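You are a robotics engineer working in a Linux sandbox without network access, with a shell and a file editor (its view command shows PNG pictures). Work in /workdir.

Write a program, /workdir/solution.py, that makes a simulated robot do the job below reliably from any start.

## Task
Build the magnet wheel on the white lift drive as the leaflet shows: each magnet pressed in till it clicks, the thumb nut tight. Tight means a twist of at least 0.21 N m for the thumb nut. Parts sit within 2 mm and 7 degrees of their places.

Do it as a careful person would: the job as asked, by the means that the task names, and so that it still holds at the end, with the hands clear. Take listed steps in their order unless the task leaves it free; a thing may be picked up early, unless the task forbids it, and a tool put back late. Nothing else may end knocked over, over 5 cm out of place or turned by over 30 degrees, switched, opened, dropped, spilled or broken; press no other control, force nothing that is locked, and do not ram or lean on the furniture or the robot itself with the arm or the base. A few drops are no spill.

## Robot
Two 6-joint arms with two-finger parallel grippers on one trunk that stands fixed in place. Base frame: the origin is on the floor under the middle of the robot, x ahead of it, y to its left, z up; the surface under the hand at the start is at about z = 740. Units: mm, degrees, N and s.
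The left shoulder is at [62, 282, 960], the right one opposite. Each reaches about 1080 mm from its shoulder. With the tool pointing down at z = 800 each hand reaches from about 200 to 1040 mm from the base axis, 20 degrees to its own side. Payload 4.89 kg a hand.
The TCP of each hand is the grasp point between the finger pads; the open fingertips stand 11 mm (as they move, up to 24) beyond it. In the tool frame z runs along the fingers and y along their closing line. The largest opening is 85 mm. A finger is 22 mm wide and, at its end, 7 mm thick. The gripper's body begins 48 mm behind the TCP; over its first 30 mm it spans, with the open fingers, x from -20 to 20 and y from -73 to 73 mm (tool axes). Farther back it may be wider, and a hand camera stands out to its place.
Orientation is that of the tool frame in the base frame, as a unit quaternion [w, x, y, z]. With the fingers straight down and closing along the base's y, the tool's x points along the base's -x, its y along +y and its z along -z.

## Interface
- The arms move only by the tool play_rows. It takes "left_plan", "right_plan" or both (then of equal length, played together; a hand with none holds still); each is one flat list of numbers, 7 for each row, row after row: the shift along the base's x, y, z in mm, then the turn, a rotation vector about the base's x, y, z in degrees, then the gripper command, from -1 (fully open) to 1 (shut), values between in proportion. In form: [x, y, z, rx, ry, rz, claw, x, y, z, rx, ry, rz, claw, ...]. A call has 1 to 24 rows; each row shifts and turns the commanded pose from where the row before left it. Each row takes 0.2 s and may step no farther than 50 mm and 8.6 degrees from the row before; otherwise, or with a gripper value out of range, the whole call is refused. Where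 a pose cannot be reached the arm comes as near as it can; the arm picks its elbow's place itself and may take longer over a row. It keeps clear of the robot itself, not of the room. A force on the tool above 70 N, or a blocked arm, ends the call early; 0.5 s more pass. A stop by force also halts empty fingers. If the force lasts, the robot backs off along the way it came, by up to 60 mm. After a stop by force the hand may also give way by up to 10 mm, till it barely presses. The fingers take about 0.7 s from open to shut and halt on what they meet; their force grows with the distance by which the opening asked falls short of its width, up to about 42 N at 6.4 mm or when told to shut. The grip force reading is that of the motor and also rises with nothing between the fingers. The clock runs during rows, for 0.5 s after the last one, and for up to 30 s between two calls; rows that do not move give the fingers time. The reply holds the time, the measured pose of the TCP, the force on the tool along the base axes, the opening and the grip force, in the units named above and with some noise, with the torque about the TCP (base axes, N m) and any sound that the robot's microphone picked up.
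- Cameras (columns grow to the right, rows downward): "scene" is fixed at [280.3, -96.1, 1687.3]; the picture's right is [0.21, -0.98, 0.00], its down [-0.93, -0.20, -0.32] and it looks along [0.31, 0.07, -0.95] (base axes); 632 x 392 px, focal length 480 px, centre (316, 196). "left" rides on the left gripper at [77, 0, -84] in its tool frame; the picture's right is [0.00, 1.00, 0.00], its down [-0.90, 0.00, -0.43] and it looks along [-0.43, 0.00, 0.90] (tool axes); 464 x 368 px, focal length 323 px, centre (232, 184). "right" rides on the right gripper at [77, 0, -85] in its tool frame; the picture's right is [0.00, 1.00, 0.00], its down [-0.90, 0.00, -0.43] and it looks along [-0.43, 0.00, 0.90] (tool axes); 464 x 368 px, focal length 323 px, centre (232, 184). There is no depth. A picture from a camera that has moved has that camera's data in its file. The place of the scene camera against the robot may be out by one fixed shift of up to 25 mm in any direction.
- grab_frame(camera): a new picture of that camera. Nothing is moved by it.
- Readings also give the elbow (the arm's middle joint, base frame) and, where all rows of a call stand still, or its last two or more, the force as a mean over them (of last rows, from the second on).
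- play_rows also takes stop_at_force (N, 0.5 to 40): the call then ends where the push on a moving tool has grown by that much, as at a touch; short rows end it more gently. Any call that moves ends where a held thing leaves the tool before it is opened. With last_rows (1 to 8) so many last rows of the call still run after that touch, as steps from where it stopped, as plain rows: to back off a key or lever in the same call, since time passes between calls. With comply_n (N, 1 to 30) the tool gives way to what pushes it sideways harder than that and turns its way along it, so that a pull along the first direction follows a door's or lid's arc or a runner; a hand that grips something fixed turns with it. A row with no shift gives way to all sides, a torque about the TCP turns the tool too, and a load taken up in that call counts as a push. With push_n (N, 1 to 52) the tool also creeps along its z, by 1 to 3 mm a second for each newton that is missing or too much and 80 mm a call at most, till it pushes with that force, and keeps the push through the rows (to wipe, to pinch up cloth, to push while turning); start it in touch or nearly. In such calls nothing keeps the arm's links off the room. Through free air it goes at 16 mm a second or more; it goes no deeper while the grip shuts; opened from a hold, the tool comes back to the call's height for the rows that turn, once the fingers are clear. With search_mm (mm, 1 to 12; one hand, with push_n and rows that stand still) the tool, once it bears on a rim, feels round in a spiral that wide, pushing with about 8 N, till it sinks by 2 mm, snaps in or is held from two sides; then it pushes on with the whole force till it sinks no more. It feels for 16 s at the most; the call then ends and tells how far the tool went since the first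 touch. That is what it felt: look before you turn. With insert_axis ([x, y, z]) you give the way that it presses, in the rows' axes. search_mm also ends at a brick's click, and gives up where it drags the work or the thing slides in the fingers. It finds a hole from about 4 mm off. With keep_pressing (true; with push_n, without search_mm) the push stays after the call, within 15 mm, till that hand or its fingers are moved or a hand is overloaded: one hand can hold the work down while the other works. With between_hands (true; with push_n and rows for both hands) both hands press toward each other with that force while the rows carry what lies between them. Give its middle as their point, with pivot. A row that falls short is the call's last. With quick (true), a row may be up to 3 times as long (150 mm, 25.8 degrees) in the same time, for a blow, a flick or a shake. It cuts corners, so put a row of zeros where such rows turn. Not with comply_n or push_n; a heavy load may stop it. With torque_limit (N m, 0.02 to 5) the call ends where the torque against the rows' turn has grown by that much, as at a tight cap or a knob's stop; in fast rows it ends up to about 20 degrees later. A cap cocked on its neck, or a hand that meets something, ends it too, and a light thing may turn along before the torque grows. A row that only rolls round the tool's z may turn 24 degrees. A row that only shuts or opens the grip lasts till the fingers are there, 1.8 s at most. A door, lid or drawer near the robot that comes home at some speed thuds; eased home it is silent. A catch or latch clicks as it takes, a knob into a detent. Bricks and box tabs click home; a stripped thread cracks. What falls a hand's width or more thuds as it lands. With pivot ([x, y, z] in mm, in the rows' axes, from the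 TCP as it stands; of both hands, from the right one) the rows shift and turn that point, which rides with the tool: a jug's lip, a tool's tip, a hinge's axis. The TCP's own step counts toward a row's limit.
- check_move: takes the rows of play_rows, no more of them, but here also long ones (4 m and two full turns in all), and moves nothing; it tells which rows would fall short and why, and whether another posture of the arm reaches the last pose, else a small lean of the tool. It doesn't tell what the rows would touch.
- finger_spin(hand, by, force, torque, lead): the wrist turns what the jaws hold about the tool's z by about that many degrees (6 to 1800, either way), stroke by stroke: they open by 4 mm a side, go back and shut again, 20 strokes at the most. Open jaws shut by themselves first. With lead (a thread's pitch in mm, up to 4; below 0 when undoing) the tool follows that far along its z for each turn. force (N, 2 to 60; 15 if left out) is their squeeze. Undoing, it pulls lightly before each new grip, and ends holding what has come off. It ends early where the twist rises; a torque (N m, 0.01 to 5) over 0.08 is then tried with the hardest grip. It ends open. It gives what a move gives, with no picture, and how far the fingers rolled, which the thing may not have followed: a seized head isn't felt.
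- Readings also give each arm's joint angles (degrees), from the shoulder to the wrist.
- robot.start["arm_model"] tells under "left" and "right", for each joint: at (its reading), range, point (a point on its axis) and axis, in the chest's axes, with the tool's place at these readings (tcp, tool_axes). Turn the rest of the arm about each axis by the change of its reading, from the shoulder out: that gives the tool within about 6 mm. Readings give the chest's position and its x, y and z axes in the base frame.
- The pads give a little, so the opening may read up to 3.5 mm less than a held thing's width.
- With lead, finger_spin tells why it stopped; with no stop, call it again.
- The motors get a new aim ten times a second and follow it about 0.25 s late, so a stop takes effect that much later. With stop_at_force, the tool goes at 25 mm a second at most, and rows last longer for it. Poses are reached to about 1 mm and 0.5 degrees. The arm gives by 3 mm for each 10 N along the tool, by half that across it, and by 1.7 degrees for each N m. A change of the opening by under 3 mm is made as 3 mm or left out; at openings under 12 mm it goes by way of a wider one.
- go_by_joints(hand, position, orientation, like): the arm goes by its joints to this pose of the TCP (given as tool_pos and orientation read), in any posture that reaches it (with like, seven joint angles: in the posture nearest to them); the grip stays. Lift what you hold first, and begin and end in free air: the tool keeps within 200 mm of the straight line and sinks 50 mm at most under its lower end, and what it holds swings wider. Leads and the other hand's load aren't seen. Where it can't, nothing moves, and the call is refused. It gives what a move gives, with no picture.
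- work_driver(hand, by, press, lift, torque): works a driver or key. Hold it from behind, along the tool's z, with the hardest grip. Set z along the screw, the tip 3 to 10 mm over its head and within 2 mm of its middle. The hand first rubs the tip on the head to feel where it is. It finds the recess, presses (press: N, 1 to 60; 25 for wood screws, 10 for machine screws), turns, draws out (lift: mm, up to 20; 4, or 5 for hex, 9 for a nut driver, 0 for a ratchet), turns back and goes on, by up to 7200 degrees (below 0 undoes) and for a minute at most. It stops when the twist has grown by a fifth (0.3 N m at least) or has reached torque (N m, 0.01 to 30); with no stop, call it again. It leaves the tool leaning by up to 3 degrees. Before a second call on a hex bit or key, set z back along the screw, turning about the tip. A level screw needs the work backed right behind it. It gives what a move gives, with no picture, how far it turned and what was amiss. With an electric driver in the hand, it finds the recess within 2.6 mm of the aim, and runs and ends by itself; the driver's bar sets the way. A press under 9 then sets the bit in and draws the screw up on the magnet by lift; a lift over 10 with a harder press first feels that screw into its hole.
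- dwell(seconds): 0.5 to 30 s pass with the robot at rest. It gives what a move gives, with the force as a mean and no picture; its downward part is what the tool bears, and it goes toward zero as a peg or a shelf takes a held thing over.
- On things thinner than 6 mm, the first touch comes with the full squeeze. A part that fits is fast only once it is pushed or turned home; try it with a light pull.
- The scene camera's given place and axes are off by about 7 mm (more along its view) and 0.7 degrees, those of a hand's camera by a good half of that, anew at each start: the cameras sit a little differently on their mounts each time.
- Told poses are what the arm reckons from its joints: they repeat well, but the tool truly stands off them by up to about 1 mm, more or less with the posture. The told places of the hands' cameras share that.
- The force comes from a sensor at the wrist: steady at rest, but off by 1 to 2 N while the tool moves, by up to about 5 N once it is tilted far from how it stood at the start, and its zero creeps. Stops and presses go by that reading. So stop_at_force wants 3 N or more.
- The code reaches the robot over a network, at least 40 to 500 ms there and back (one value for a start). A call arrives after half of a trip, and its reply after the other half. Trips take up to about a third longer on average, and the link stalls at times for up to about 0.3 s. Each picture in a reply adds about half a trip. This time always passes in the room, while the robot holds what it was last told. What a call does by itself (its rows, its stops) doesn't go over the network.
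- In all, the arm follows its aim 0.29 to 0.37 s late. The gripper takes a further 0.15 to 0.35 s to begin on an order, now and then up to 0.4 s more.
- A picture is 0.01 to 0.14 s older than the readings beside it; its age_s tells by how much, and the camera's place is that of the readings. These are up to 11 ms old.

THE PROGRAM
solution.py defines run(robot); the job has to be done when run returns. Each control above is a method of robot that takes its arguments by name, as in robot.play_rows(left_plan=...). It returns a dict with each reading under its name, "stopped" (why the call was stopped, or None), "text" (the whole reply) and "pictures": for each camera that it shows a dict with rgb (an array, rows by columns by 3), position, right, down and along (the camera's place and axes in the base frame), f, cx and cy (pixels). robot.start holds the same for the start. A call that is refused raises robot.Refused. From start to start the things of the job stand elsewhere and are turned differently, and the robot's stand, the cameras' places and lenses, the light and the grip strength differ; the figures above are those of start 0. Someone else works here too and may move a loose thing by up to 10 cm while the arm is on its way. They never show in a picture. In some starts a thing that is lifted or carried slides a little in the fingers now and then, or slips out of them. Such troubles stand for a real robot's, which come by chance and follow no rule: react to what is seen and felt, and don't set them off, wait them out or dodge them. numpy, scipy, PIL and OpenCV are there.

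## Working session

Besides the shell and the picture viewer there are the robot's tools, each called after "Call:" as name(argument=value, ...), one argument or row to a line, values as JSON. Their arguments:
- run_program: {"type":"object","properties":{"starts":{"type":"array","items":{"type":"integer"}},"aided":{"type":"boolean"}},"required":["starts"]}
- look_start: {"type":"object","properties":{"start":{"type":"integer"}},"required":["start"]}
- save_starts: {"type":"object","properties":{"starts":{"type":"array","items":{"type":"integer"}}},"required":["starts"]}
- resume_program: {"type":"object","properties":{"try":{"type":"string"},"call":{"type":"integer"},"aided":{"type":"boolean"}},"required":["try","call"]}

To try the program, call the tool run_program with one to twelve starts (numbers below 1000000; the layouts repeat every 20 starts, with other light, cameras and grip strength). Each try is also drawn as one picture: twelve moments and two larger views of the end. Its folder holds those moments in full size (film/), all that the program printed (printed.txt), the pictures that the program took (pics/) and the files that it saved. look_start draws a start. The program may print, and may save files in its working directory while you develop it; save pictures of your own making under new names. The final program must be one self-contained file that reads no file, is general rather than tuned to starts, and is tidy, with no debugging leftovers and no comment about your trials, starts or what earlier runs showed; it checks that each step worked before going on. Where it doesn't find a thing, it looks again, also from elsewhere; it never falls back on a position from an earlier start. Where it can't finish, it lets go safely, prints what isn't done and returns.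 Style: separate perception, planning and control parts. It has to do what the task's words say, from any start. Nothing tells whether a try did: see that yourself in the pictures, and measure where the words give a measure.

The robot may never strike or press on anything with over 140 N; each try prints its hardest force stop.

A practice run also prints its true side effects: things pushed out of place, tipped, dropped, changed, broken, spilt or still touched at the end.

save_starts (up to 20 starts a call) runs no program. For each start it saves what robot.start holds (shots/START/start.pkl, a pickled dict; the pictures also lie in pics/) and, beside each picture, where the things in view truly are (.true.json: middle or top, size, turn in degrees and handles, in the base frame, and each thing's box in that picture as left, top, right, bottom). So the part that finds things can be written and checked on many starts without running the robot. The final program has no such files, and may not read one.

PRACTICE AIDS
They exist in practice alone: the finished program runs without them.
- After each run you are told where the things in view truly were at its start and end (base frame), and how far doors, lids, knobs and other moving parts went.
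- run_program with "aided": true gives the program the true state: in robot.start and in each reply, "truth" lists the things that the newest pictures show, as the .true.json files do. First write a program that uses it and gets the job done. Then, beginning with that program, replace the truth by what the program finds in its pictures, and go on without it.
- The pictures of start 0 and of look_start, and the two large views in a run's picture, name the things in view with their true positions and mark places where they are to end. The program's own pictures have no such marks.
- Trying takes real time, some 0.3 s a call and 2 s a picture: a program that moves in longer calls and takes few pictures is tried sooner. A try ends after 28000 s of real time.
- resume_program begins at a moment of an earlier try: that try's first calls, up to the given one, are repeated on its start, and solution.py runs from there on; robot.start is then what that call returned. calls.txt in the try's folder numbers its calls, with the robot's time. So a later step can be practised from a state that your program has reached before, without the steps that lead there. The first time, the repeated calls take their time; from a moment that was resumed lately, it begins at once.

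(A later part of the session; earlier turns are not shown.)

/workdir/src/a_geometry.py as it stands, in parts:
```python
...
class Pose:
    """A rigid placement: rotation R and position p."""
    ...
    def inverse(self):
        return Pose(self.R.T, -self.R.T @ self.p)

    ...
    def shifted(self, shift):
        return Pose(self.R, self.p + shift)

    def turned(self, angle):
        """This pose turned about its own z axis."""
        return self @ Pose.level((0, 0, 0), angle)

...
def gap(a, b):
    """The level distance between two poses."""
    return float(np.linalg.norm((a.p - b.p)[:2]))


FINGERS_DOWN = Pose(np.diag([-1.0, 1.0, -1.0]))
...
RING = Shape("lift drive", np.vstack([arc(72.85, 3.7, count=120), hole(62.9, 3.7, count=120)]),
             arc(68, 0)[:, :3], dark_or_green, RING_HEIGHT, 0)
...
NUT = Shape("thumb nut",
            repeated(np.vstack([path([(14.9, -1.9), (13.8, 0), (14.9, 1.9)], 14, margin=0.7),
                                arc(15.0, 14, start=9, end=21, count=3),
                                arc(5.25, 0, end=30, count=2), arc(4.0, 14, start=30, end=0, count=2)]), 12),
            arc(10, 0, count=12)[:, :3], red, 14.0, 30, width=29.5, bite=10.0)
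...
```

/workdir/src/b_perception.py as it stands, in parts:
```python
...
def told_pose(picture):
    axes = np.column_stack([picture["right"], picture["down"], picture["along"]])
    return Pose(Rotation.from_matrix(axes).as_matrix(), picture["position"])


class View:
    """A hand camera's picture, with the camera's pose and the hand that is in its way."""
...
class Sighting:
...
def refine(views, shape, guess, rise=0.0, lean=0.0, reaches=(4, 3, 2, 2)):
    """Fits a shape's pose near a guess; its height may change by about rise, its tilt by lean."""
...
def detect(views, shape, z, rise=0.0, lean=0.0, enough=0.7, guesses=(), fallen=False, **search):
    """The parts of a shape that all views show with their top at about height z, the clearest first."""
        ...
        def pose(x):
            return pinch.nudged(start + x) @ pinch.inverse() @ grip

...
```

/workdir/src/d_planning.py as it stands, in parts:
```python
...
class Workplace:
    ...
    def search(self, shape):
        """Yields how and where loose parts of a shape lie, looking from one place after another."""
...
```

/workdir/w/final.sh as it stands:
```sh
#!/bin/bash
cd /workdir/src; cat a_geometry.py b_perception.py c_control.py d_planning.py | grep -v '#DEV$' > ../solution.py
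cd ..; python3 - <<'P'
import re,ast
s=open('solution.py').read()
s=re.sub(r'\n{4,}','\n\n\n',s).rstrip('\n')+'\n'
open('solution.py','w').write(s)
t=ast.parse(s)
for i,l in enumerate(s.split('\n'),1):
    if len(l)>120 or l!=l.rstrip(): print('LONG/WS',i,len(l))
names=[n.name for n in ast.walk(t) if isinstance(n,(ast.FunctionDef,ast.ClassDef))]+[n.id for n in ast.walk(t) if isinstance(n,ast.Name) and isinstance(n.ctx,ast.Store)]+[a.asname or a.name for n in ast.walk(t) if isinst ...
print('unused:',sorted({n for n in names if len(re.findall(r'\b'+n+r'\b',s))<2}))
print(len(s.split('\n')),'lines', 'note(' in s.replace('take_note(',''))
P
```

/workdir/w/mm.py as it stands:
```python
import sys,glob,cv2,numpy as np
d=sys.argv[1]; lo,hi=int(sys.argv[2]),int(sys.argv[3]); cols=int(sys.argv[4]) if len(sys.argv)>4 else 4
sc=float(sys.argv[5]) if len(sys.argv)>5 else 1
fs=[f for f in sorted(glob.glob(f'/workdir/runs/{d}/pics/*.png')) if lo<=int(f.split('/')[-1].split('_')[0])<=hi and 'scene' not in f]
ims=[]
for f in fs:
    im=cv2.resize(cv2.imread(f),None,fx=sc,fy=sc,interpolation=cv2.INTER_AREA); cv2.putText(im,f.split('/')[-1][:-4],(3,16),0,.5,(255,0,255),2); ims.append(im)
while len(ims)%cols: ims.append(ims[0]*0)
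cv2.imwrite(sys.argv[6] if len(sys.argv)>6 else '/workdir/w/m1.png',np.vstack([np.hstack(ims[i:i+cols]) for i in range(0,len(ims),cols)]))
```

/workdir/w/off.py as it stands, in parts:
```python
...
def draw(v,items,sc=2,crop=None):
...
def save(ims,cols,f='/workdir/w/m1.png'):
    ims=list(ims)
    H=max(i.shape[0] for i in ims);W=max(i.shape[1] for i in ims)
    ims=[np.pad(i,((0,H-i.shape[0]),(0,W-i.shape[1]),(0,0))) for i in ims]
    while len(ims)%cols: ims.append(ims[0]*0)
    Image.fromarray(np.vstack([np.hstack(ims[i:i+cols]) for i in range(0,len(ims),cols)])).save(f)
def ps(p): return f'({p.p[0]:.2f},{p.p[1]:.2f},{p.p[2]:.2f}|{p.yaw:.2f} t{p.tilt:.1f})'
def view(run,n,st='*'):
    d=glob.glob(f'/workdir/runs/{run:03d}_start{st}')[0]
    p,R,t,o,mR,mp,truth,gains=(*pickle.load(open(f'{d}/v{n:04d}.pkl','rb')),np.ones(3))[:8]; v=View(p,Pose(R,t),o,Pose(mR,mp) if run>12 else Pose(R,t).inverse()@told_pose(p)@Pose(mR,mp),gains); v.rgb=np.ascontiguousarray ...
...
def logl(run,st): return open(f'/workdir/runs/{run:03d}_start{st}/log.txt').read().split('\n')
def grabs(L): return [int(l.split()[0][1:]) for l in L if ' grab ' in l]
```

```bash
cd /workdir; for s in 375 125 263; do echo == $s; f=runs/030_start$s/log.txt; awk '/^STEP/{s=$2} /^  held/{printf "%s:%s ", s, $NF}' $f | sed 's/fit_//g'; echo; echo "clicks: $(grep -cE 'heard:.*(snap|click)' $f)  thuds: $(grep -c thud $f)"; sed -n '/STEP fit_nut/,$p' $f | grep -E 'held|spin|fing|PECK' | cut -c1-420; done; grep -E 'thud|left the tool' runs/030_start375/log.txt | cut -c1-300; python w/mm.py 028_start125 60 135 6 0.6 w/m2.png
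```

```text
== 375
hub:0.82 hub:0.87 arm:1.0 arm:0.94 arm:0.97 arm:0.94 arm:0.97 arm:0.92 magnet:0.93 magnet:0.95 magnet:0.95 magnet:0.8 magnet:1.0 magnet:1.0 disc:0.91 nut:0.81 
clicks: 6  thuds: 0
  held (0.12,-0.24,-0.03|-0.13 t0.0) 0.81
  PECK thumb nut (0, 0) (0.13,-0.49,12.26|0.10 t0.2) -> (-0.19,-0.45,7.87|0.10 t0.3) True False
#289 655.4 fing r n0 {'by': 1080, 'force': 15, 'torque': 0.3, 'lead': 1.25} [541.7, 50.8, 826.3] y-119.5 t0.8 F[0.2, -1.2, 0.2] M[0.17, 0.0, 0.01] w44.8 g0.0 fingers rolled: 1020.0 | strokes: 7
  spin False (-0.22,-0.74,4.31|1.00 t1.2) 0.9
#291 722.6 fing r n0 {'by': 1080, 'force': 15, 'torque': 0.3, 'lead': 1.25} [541.0, 50.4, 822.9] y-119.3 t0.9 F[-0.9, -0.9, -0.1] M[0.13, -0.14, 0.01] w44.8 g0.1 fingers rolled: 900.0 | strokes: 6
  spin False (-0.23,-0.32,1.25|1.44 t1.3) 0.89
#293 760.1 fing r n0 {'by': 1080, 'force': 15, 'torque': 0.3, 'lead': 1.25} [541.4, 50.7, 822.2] y19.2 t0.7 F[-0.7, -0.6, -0.3] M[0.09, -0.11, 0.01] w45.2 g0.1 fingers rolled: 253.0 | strokes: 4 | stopped: the twist at the wrist rose to the torque asked for
  spin True (0.08,-0.54,-0.27|2.86 t0.3) 0.8
== 125
hub:0.88 arm:0.97 arm:0.88 arm:0.88 arm:0.91 arm:0.9 arm:0.88 magnet:0.86 magnet:1.0 magnet:1.0 magnet:1.0 magnet:0.95 magnet:0.93 disc:0.9 nut:0.84 
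clicks: 6  thuds: 0
  held (-0.32,-0.74,-0.06|0.15 t0.0) 0.84
  PECK thumb nut (0, 0) (0.27,-0.15,12.44|-0.08 t0.0) -> (0.17,-0.45,7.84|-0.08 t0.0) True False
#246 668.6 fing r n0 {'by': 1080, 'force': 15, 'torque': 0.3, 'lead': 1.25} [581.0, 12.3, 827.8] y-119.7 t0.7 F[-0.5, -0.1, -0.2] M[0.02, -0.06, 0.01] w44.8 g0.0 fingers rolled: 1020.0 | strokes: 7
  spin False (-0.65,-0.13,4.41|0.07 t0.8) 0.97
#248 737.9 fing r n0 {'by': 1080, 'force': 15, 'torque': 0.3, 'lead': 1.25} [581.0, 12.1, 825.7] y-119.9 t0.8 F[-0.7, 0.3, 0.0] M[-0.03, -0.08, 0.01] w44.8 g0.0 fingers rolled: 900.0 | strokes: 6
  spin False (-0.36,0.14,1.83|29.60 t1.0) 0.96
#250 777.3 fing r n0 {'by': 1080, 'force': 15, 'torque': 0.3, 'lead': 1.25} [581.3, 12.1, 825.1] y21.5 t0.9 F[-0.6, 0.3, 0.0] M[-0.03, -0.07, 0.01] w45.1 g0.1 fingers rolled: 257.0 | strokes: 4 | stopped: the twist at the wrist rose to the torque asked for
  spin True (-0.01,-0.41,-0.59|6.53 t0.2) 0.89
== 263
hub:0.89 arm:0.78 arm:0.87 arm:0.73 arm:0.78 arm:0.78 arm:0.9 magnet:0.57 magnet:0.91 magnet:1.0 magnet:0.98 magnet:0.95 magnet:1.0 disc:0.89 nut:0.74 
clicks: 6  thuds: 0
  held (-0.28,-0.30,-0.09|-0.72 t0.0) 0.74
  PECK thumb nut (0, 0) (-0.21,-0.14,12.31|-0.27 t0.2) -> (-0.30,-0.09,8.11|-0.27 t0.2) True False
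#267 673.2 fing r n0 {'by': 1080, 'force': 15, 'torque': 0.3, 'lead': 1.25} [637.5, 65.4, 827.8] y-119.2 t0.3 F[0.7, 0.9, -0.4] M[-0.13, 0.07, 0.01] w45.2 g0.0 fingers rolled: 1020.0 | strokes: 7
  spin False (0.69,-0.12,5.01|1.82 t1.3) 0.92
#269 739.2 fing r n0 {'by': 1080, 'force': 15, 'torque': 0.3, 'lead': 1.25} [637.5, 64.7, 824.2] y-118.6 t0.7 F[0.4, 0.9, -0.8] M[-0.15, 0.02, 0.01] w45.2 g0.0 fingers rolled: 900.0 | strokes: 6
  spin False (0.66,-0.46,2.31|3.87 t1.6) 0.94
#271 777.5 fing r n0 {'by': 1080, 'force': 15, 'torque': 0.3, 'lead': 1.25} [637.0, 64.8, 824.0] y22.8 t0.6 F[0.5, 0.7, -0.4] M[-0.1, 0.05, 0.02] w45.6 g0.1 fingers rolled: 252.0 | strokes: 4 | stopped: the twist at the wrist rose to the torque asked for
  spin True (0.54,-0.91,-0.84|8.06 t0.1) 0.79
#68 180.6 play r n3  [542.4, 51.7, 813.3] y-19.2 t0.2 F[-0.7, -0.5, 0.2] M[0.06, -0.12, 0.01] w34.8 g1.7 stopped in row 3 (right hand): the held thing left the tool; the commanded pose is now the measured one
```

View /workdir/w/m2.png

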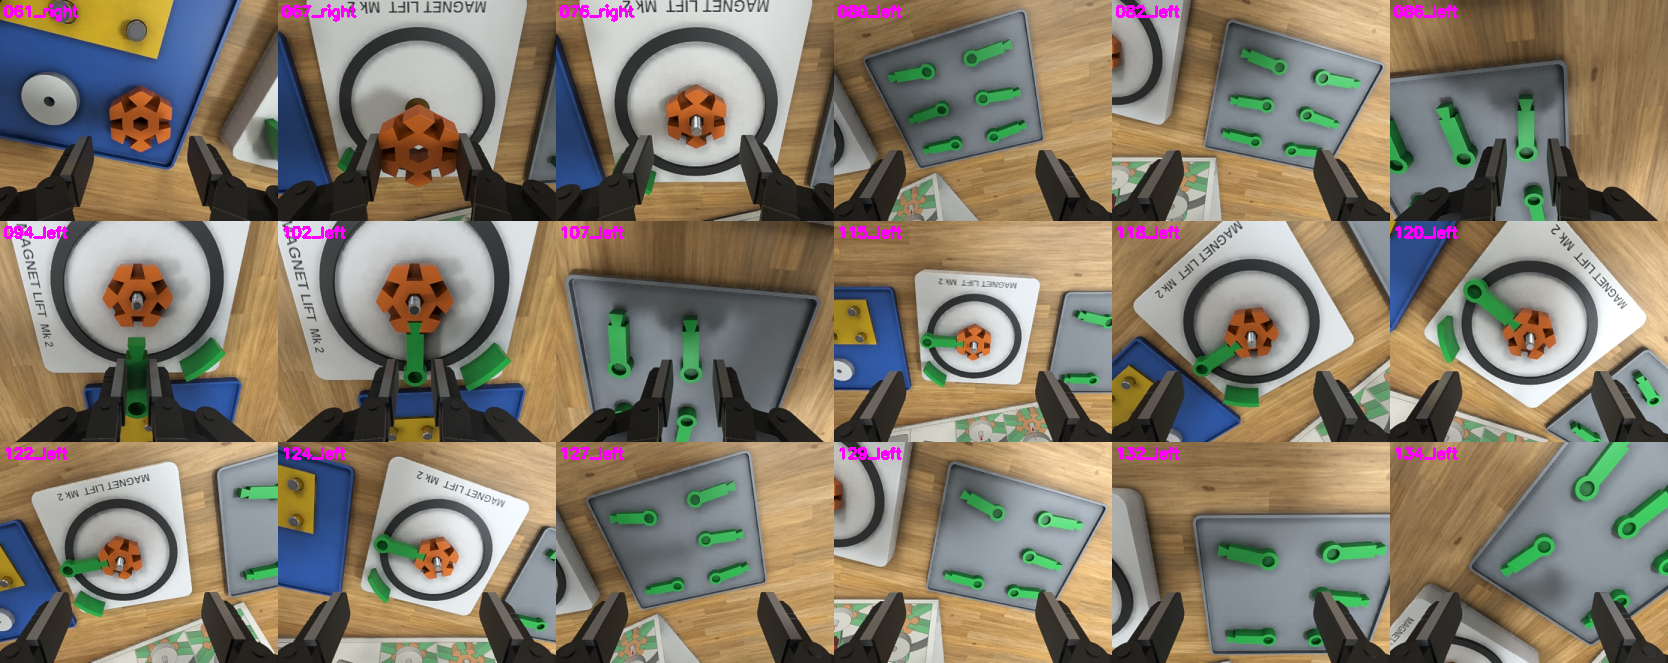

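```bash
cd /workdir; cat > w/u4.py <<'E'
exec(open('/workdir/w/u2.py').read().split("if __name__")[0])
L=logl(30,375); i=[k for k,l in enumerate(L) if l.startswith('STEP fit_nut')][0]
g=grabs(L[i:]); print(g); print('\n'.join(l[:200] for l in L[i:i+14]))
v=view(30,g[1],375); mount=v.tool.inverse()@v.camera
d=pickle.load(open('/workdir/runs/030_start375/v%04d.pkl'%g[1],'rb')); told=v.tool.inverse()@told_pose(d[0])
def cv(f,opening):
    j=json.load(open(f[:-4]+'.json')); j['rgb']=np.array(Image.open(f).convert('RGB'))
    w=View(j,told_pose(j)@told.inverse(),opening,mount,d[7]); w.rgb=np.ascontiguousarray(w.rgb.astype(np.uint8)); return w
ims=[]
for w,name in ((v,'good'),(cv('/workdir/runs/029_start375/pics/294_right.png',v.opening),'294')):
    fits=[refine([w],NUT,w.tool@Pose(p=(dx,0,z))@FINGERS_DOWN.turned(t),rise=2,lean=ln) for t in (0,10,20) for dx in (-2,0,2) for z in (11,13,15) for ln in (0,4)]
    fits.sort(key=lambda f:-f.support)
    for f in fits[:5]: print(name,ps(w.tool.inverse()@f.pose@FINGERS_DOWN),round(f.support,2))
    ims+= [cv2.resize(w.rgb[190:310,180:300],None,fx=4,fy=4,interpolation=cv2.INTER_CUBIC),draw(w,[(NUT.outline,fits[0].pose)],4,(180,190,300,310))]
h=cv('/workdir/runs/029_start375/pics/289_right.png',43.5)
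for f in detect([h],NUT,758,enough=.5): print('hover',ps(f.pose),f.support,ps(h.tool))
h=view(30,g[0],375)
for f in detect([h],NUT,758,enough=.5): print('hover good',ps(f.pose),f.support,ps(h.tool))
save(ims,2)
E
python w/u4.py
```

```text
[281, 286, 290, 292, 294, 297]
STEP fit_nut 
#279 574.2 play r n11  [700.7, -320.7, 849.5] y-2.5 t0.1 F[-0.4, -0.7, 0.4] M[0.12, -0.07, 0.0] w44.0 g0.1 
#280 576.7 play r n9 {'stop_at_force': 6} [700.6, -320.2, 810.7] y-2.6 t0.1 F[-0.6, -1.2, 0.3] M[0.17, -0.09, 0.02] w44.0 g0.1 
#281 grab right
  found thumb nut [('(700.69,-319.82,758.10|27.34 t0.0)', 0.9)] for (700.78,-320.50,758.10|27.42 t0.0)
#282 578.7 play r n6 {'stop_at_force': 6} [700.8, -319.7, 786.8] y-2.6 t0.1 F[-0.4, -0.9, 0.2] M[0.15, -0.07, 0.02] w44.0 g0.1 
#283 580.2 play r n4 {'stop_at_force': 6} [700.6, -319.8, 770.9] y-2.6 t0.1 F[-0.5, -0.5, 0.4] M[0.08, -0.09, 0.0] w44.0 g0.1 
#284 581.7 play r n2  [700.6, -319.9, 770.8] y-2.6 t0.1 F[-0.4, -0.5, 0.4] M[0.09, -0.08, 0.01] w30.0 g25.5 
#285 585.4 play r n15  [540.1, 50.8, 849.0] y-0.3 t0.3 F[-0.5, -0.9, -0.1] M[0.14, -0.1, 0.02] w30.0 g26.0 
#286 grab right
  held (0.12,-0.24,-0.03|-0.13 t0.0) 0.81
  ring (0.27,0.23,0.00|-0.00 t0.0) 0.75
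#287 586.8 play r n3  [541.2, 51.0, 834.6] y0.2 t0.3 F[-0.2, -0.6, -0.1] M[0.08, -0.04, 0.01] w30.0 g25.6 
#288 588.6 play r n17 {'stop_at_force': 4} [540.9, 50.9, 830.2] y0.2 t0.4 F[-1.0, -0.8, 0.6] M[0.1, -0.13, 0.02] w30.0 g25.9 stopped in row 6 (right hand): TOUCH
good (-0.56,-0.01,13.06|-29.55 t0.0) 0.83
good (-0.42,-0.03,12.89|0.13 t0.5) 0.82
good (0.05,-0.06,12.37|-0.08 t0.9) 0.81
good (-0.40,-0.04,12.87|0.28 t0.0) 0.81
good (-0.44,-0.01,12.93|-29.63 t0.0) 0.81
294 (0.20,-0.04,12.83|-12.96 t0.7) 0.75
294 (0.74,-0.07,12.17|-13.44 t1.1) 0.74
294 (0.62,-0.01,12.35|-10.99 t1.1) 0.74
294 (-0.32,0.03,13.49|-11.85 t0.0) 0.73
294 (-0.02,-0.02,13.11|-11.83 t0.0) 0.73
hover (700.63,-319.88,758.00|26.99 t0.0) 0.9126984126984127 (700.95,-319.72,810.87|-2.39 t0.1)
hover good (700.74,-319.81,758.00|27.37 t0.0) 0.9047619047619048 (700.60,-320.20,810.70|-2.57 t0.1)
```

View /workdir/w/m1.png

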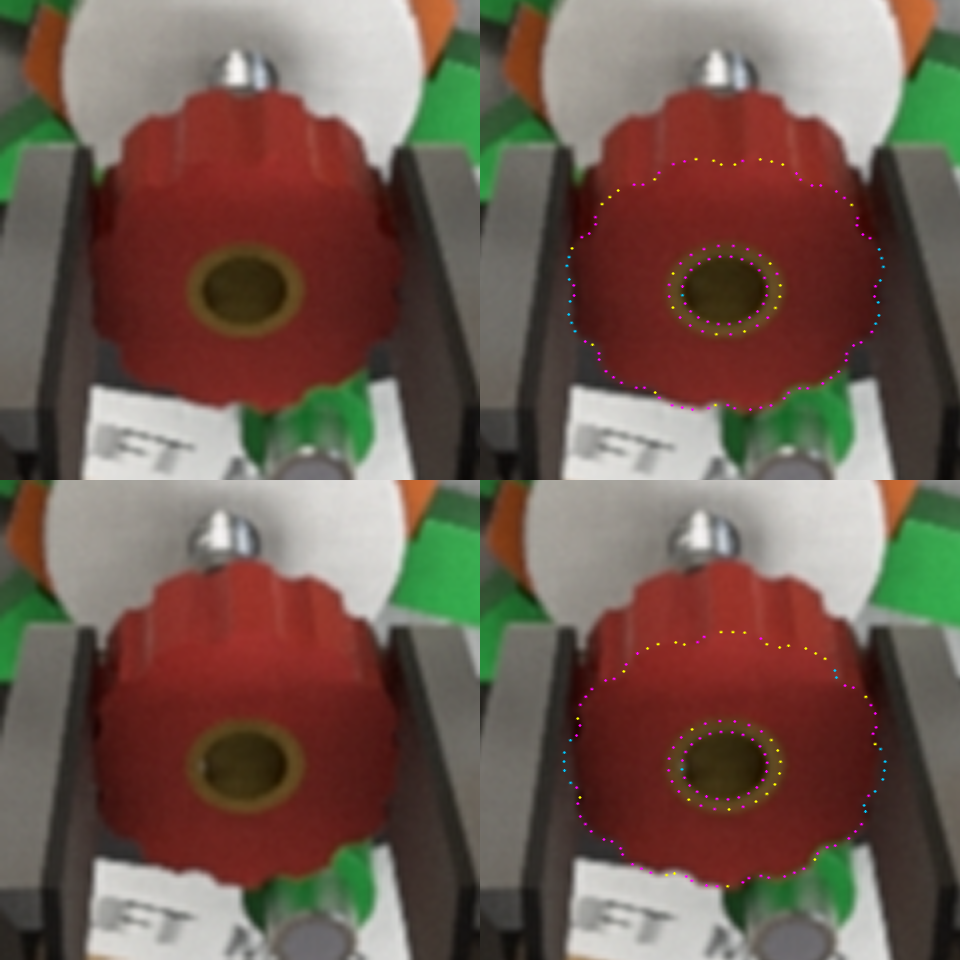

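```bash
cd /workdir; for f in runs/0*/log.txt; do awk -v f=${f:5:14} '/^STEP/{s=$2 $3} /^#/{c=$1" "$2} /DRIVE MOVED/{print f, s, c, $3}' $f; done; f=runs/030_start375/log.txt; sed -n '/STEP fit_hub/,/STEP fit_arm/p' $f | cut -c1-190 | sed -n '8,62p'; grep -E 'SITS wheel arm' -h runs/0[12][0-9]_*/log.txt runs/030*/log.txt | sed -E 's/.*\(([-0-9.]+),([-0-9.]+),([-0-9.]+)\|.*/\3/' | sort -n | awk '{a[NR]=$1} END{print NR, a[1],a[2],a[3],a[4],a[5],a[6],a[int(NR/2)],a[NR-2],a[NR-1],a[NR]}'
```

```text
  survey pot magnet True (638.69,-193.38,758.48|-0.00 t0.0) 0.98
  survey pot magnet True (592.74,-191.08,758.98|-0.00 t0.0) 0.97
  survey pot magnet True (590.43,-241.03,758.76|-0.00 t0.0) 0.97
  survey pot magnet True (587.89,-291.00,758.94|-0.00 t0.0) 0.96
  survey pot magnet True (636.36,-243.34,758.60|-0.00 t0.0) 0.95
  survey clamp disc True (703.54,-252.58,754.53|0.00 t1.3) 0.95
  survey thumb nut True (700.78,-320.50,758.13|27.42 t1.3) 0.78
#60 167.2 play r n5  [707.0, -176.7, 849.9] y11.1 t0.4 F[-0.6, -0.5, 0.2] M[0.06, -0.13, 0.0] w64.0 g0.0 
#61 169.9 play r n10 {'stop_at_force': 6} [707.2, -176.7, 809.8] y11.1 t0.2 F[-0.6, -0.4, -0.1] M[0.05, -0.1, 0.01] w64.0 g0.1 
#62 grab right
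  found wheel hub [('(707.77,-176.36,759.10|41.24 t0.0)', 1.0)] for (707.31,-176.84,759.10|41.22 t0.0)
#63 172.2 play r n7 {'stop_at_force': 6} [708.2, -176.2, 785.9] y11.1 t0.2 F[-0.4, 0.1, 0.3] M[-0.01, -0.07, 0.02] w64.0 g0.2 
#64 173.8 play r n5 {'stop_at_force': 6} [708.2, -176.2, 770.2] y11.1 t0.2 F[-0.7, 0.1, -0.1] M[-0.02, -0.12, 0.02] w64.0 g0.0 
#65 176.0 play r n2  [708.1, -176.1, 770.1] y11.1 t0.1 F[-0.7, 0.0, 0.2] M[0.0, -0.1, 0.01] w50.0 g26.1 
#66 179.1 play r n12  [541.7, 51.8, 849.8] y-19.2 t0.2 F[-0.3, -0.4, -0.1] M[0.06, -0.07, 0.01] w50.0 g26.4 
#67 grab right
  held (0.04,0.27,-0.00|0.06 t0.0) 0.82
  ring (0.09,0.10,0.00|-0.00 t0.0) 0.95
#68 180.6 play r n3  [542.4, 51.7, 813.3] y-19.2 t0.2 F[-0.7, -0.5, 0.2] M[0.06, -0.12, 0.01] w34.8 g1.7 stopped in row 3 (right hand): the held thing left the tool; the commanded pose is no
#69 182.3 play r n22 {'stop_at_force': 8} [542.2, 51.4, 813.3] y-19.2 t0.2 F[-0.4, -0.5, -0.1] M[0.07, -0.1, 0.01] w7.6 g25.4 stopped in row 5 (right hand): TOUCH
  PECK wheel hub (0, 0) (0.24,0.21,16.70|0.16 t0.2) -> (-0.01,-0.05,16.70|0.16 t0.2) True False
SETBACK the wheel hub slipped out of the fingers
#70 184.4 play r n7  [477.4, 54.2, 954.0] y0.2 t0.3 F[-0.2, -0.1, 0.1] M[0.01, -0.05, 0.01] w85.2 g0.1 
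#71 grab right
#72 187.8 play r n7  [534.0, 61.0, 879.2] y-39.8 t0.1 F[-0.8, -0.6, 0.4] M[0.08, -0.13, 0.01] w85.2 g0.1 
#73 grab right
#74 190.9 play r n12  [529.7, 45.2, 879.1] y39.8 t0.3 F[-0.4, -0.3, 0.0] M[0.04, -0.07, 0.02] w85.2 g0.0 
#75 grab right
#76 193.5 play r n9  [513.3, 86.3, 916.3] y-15.1 t0.0 F[-0.1, -0.3, -0.1] M[0.04, -0.02, 0.0] w85.2 g0.1 
#77 grab right
#78 195.5 play r n6  [512.7, 21.2, 916.4] y15.1 t0.2 F[-0.1, -0.3, 0.1] M[0.04, -0.02, 0.02] w85.2 g0.1 
#79 grab right
  survey wheel hub True (541.54,50.99,785.43|10.02 t0.6) 0.96
STEP fit_hub 
#80 198.3 play r n4  [529.1, 53.5, 876.0] y-0.1 t0.1 F[-0.3, -0.5, 0.0] M[0.05, -0.06, 0.02] w85.2 g0.0 
#81 grab right
#82 200.9 play r n9  [535.6, 62.1, 875.8] y-49.8 t0.3 F[-0.7, -0.4, 0.1] M[0.05, -0.12, 0.01] w85.2 g0.0 
#83 grab right
#84 204.7 play r n15  [531.9, 43.6, 875.5] y49.9 t0.0 F[-0.5, -0.3, 0.3] M[0.04, -0.08, 0.01] w85.2 g0.1 
#85 grab right
  ID [(True, '(541.31,51.03,785.71|10.16 t0.9)', 0.93)]
#86 207.4 play r n9  [541.8, 50.5, 849.9] y-19.8 t0.2 F[-0.4, -0.8, 0.1] M[0.11, -0.08, 0.03] w64.3 g0.0 
#87 208.9 play r n4 {'stop_at_force': 6} [541.9, 50.8, 836.0] y-19.7 t0.3 F[-0.8, -0.2, 0.1] M[0.03, -0.13, 0.03] w64.3 g0.1 
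#88 grab right
  found wheel hub [('(541.77,51.01,785.10|10.18 t0.0)', 0.95)] for (541.31,51.03,785.10|10.16 t0.0)
#89 211.2 play r n7 {'stop_at_force': 6} [542.2, 50.8, 811.8] y-19.7 t0.2 F[-0.8, -0.6, 0.3] M[0.08, -0.13, 0.02] w64.3 g0.1 
#90 212.8 play r n5 {'stop_at_force': 6} [541.9, 50.7, 795.9] y-19.7 t0.2 F[-1.1, -0.8, 0.1] M[0.11, -0.18, 0.01] w64.3 g0.1 
#91 215.0 play r n2  [541.9, 50.8, 796.0] y-19.7 t0.0 F[-0.4, -0.2, 0.4] M[0.02, -0.1, 0.02] w50.0 g25.6 
#92 216.6 play r n5  [541.5, 51.7, 850.5] y-19.2 t0.3 F[-0.2, -0.7, -0.3] M[0.09, -0.06, 0.01] w50.0 g25.8 
#93 grab right
  held (-0.03,-0.14,0.34|-0.18 t0.0) 0.87
  ring (-0.54,0.13,0.00|-0.00 t0.0) 0.96
#94 218.1 play r n3  [541.3, 50.9, 812.9] y-19.2 t0.3 F[-0.9, -0.1, -0.1] M[0.02, -0.16, 0.02] w50.0 g25.6 
#95 223.2 play r n22 {'stop_at_force': 8} [541.7, 50.9, 795.9] y-19.2 t0.3 F[-0.3, 0.0, 0.8] M[0.02, -0.13, 0.03] w50.0 g26.2 stopped in row 22 (right hand): TOUCH
  PECK wheel hub (0, 0) (-0.30,-0.14,16.74|-0.30 t0.3) -> (0.10,-0.21,-0.26|-0.30 t0.3) True False
276 -2.01 -1.52 -1.38 -1.32 -1.31 -1.23 0.05 1.31 1.34 6.12
```

```bash
cd /workdir; cat > w/u5.py <<'E'
exec(open('/workdir/w/off.py').read())
import re,collections
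S=collections.defaultdict(list); rng=np.random.default_rng(0)
for f in sorted(glob.glob('/workdir/runs/0*/log.txt')):
    run,st=f.split('/')[3].split('_start'); run=int(run)
    if run not in (16,18,26,27,30): continue
    drive=None
    for l in open(f):
        if l.startswith('CAL'):
            m=re.search(r'\(([-\d.]+),([-\d.]+),([-\d.]+)\|',l); drive=Pose(p=[float(x) for x in m.groups()])
        if ' grab ' in l: n=int(l.split()[0][1:])
        if l.startswith('  SITS') and drive is not None:
            v=view(run,n,st); k=l.split()[2]
            fit=refine([v],RING,drive,reaches=(6,4,3,2)); S[k].append((round(fit.support,2),round(gap(fit.pose,drive),1),run,st,n))
            a=rng.uniform(0,6.28); r=rng.uniform(15,100)
            S['moved'].append((-round(refine([v],RING,drive.shifted((r*np.cos(a),r*np.sin(a),0)),reaches=(6,4,3,2)).support,2),round(r)))
for k,v in S.items(): print(k,len(v),sorted(v)[:6])
E
python w/u5.py
```

```text
hub 27 [(0.97, 0.1, 18, '30', 53), (0.97, 0.2, 16, '17', 53), (0.98, 0.1, 16, '15', 53), (0.98, 0.1, 16, '19', 53), (0.98, 0.1, 18, '24', 61), (0.98, 0.2, 18, '27', 53)]
moved 212 [(-0.35, 75), (-0.35, 93), (-0.33, 65), (-0.33, 93), (-0.33, 100), (-0.32, 45)]
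arm 162 [(0.39, 1.7, 18, '29', 132), (0.41, 1.2, 26, '18', 166), (0.42, 1.5, 27, '13', 79), (0.43, 0.4, 16, '22', 149), (0.44, 0.3, 30, '263', 162), (0.44, 1.8, 18, '24', 166)]
disc 23 [(0.73, 0.1, 16, '20', 223), (0.73, 0.1, 18, '25', 232), (0.73, 0.1, 18, '26', 224), (0.73, 0.1, 18, '30', 232), (0.73, 0.3, 18, '26', 278), (0.74, 0.2, 16, '15', 222)]
```

```bash
cd /workdir; w/final.sh; md5sum solution.py w/final_v1.py; grep -nE 'open\(|pickle|truth|DEV|note\(' solution.py | grep -v take_note
```

```text
unused: ['__matmul__']
1399 lines False
69b9b95c4ff353626325833f585df739  solution.py
69b9b95c4ff353626325833f585df739  w/final_v1.py
```

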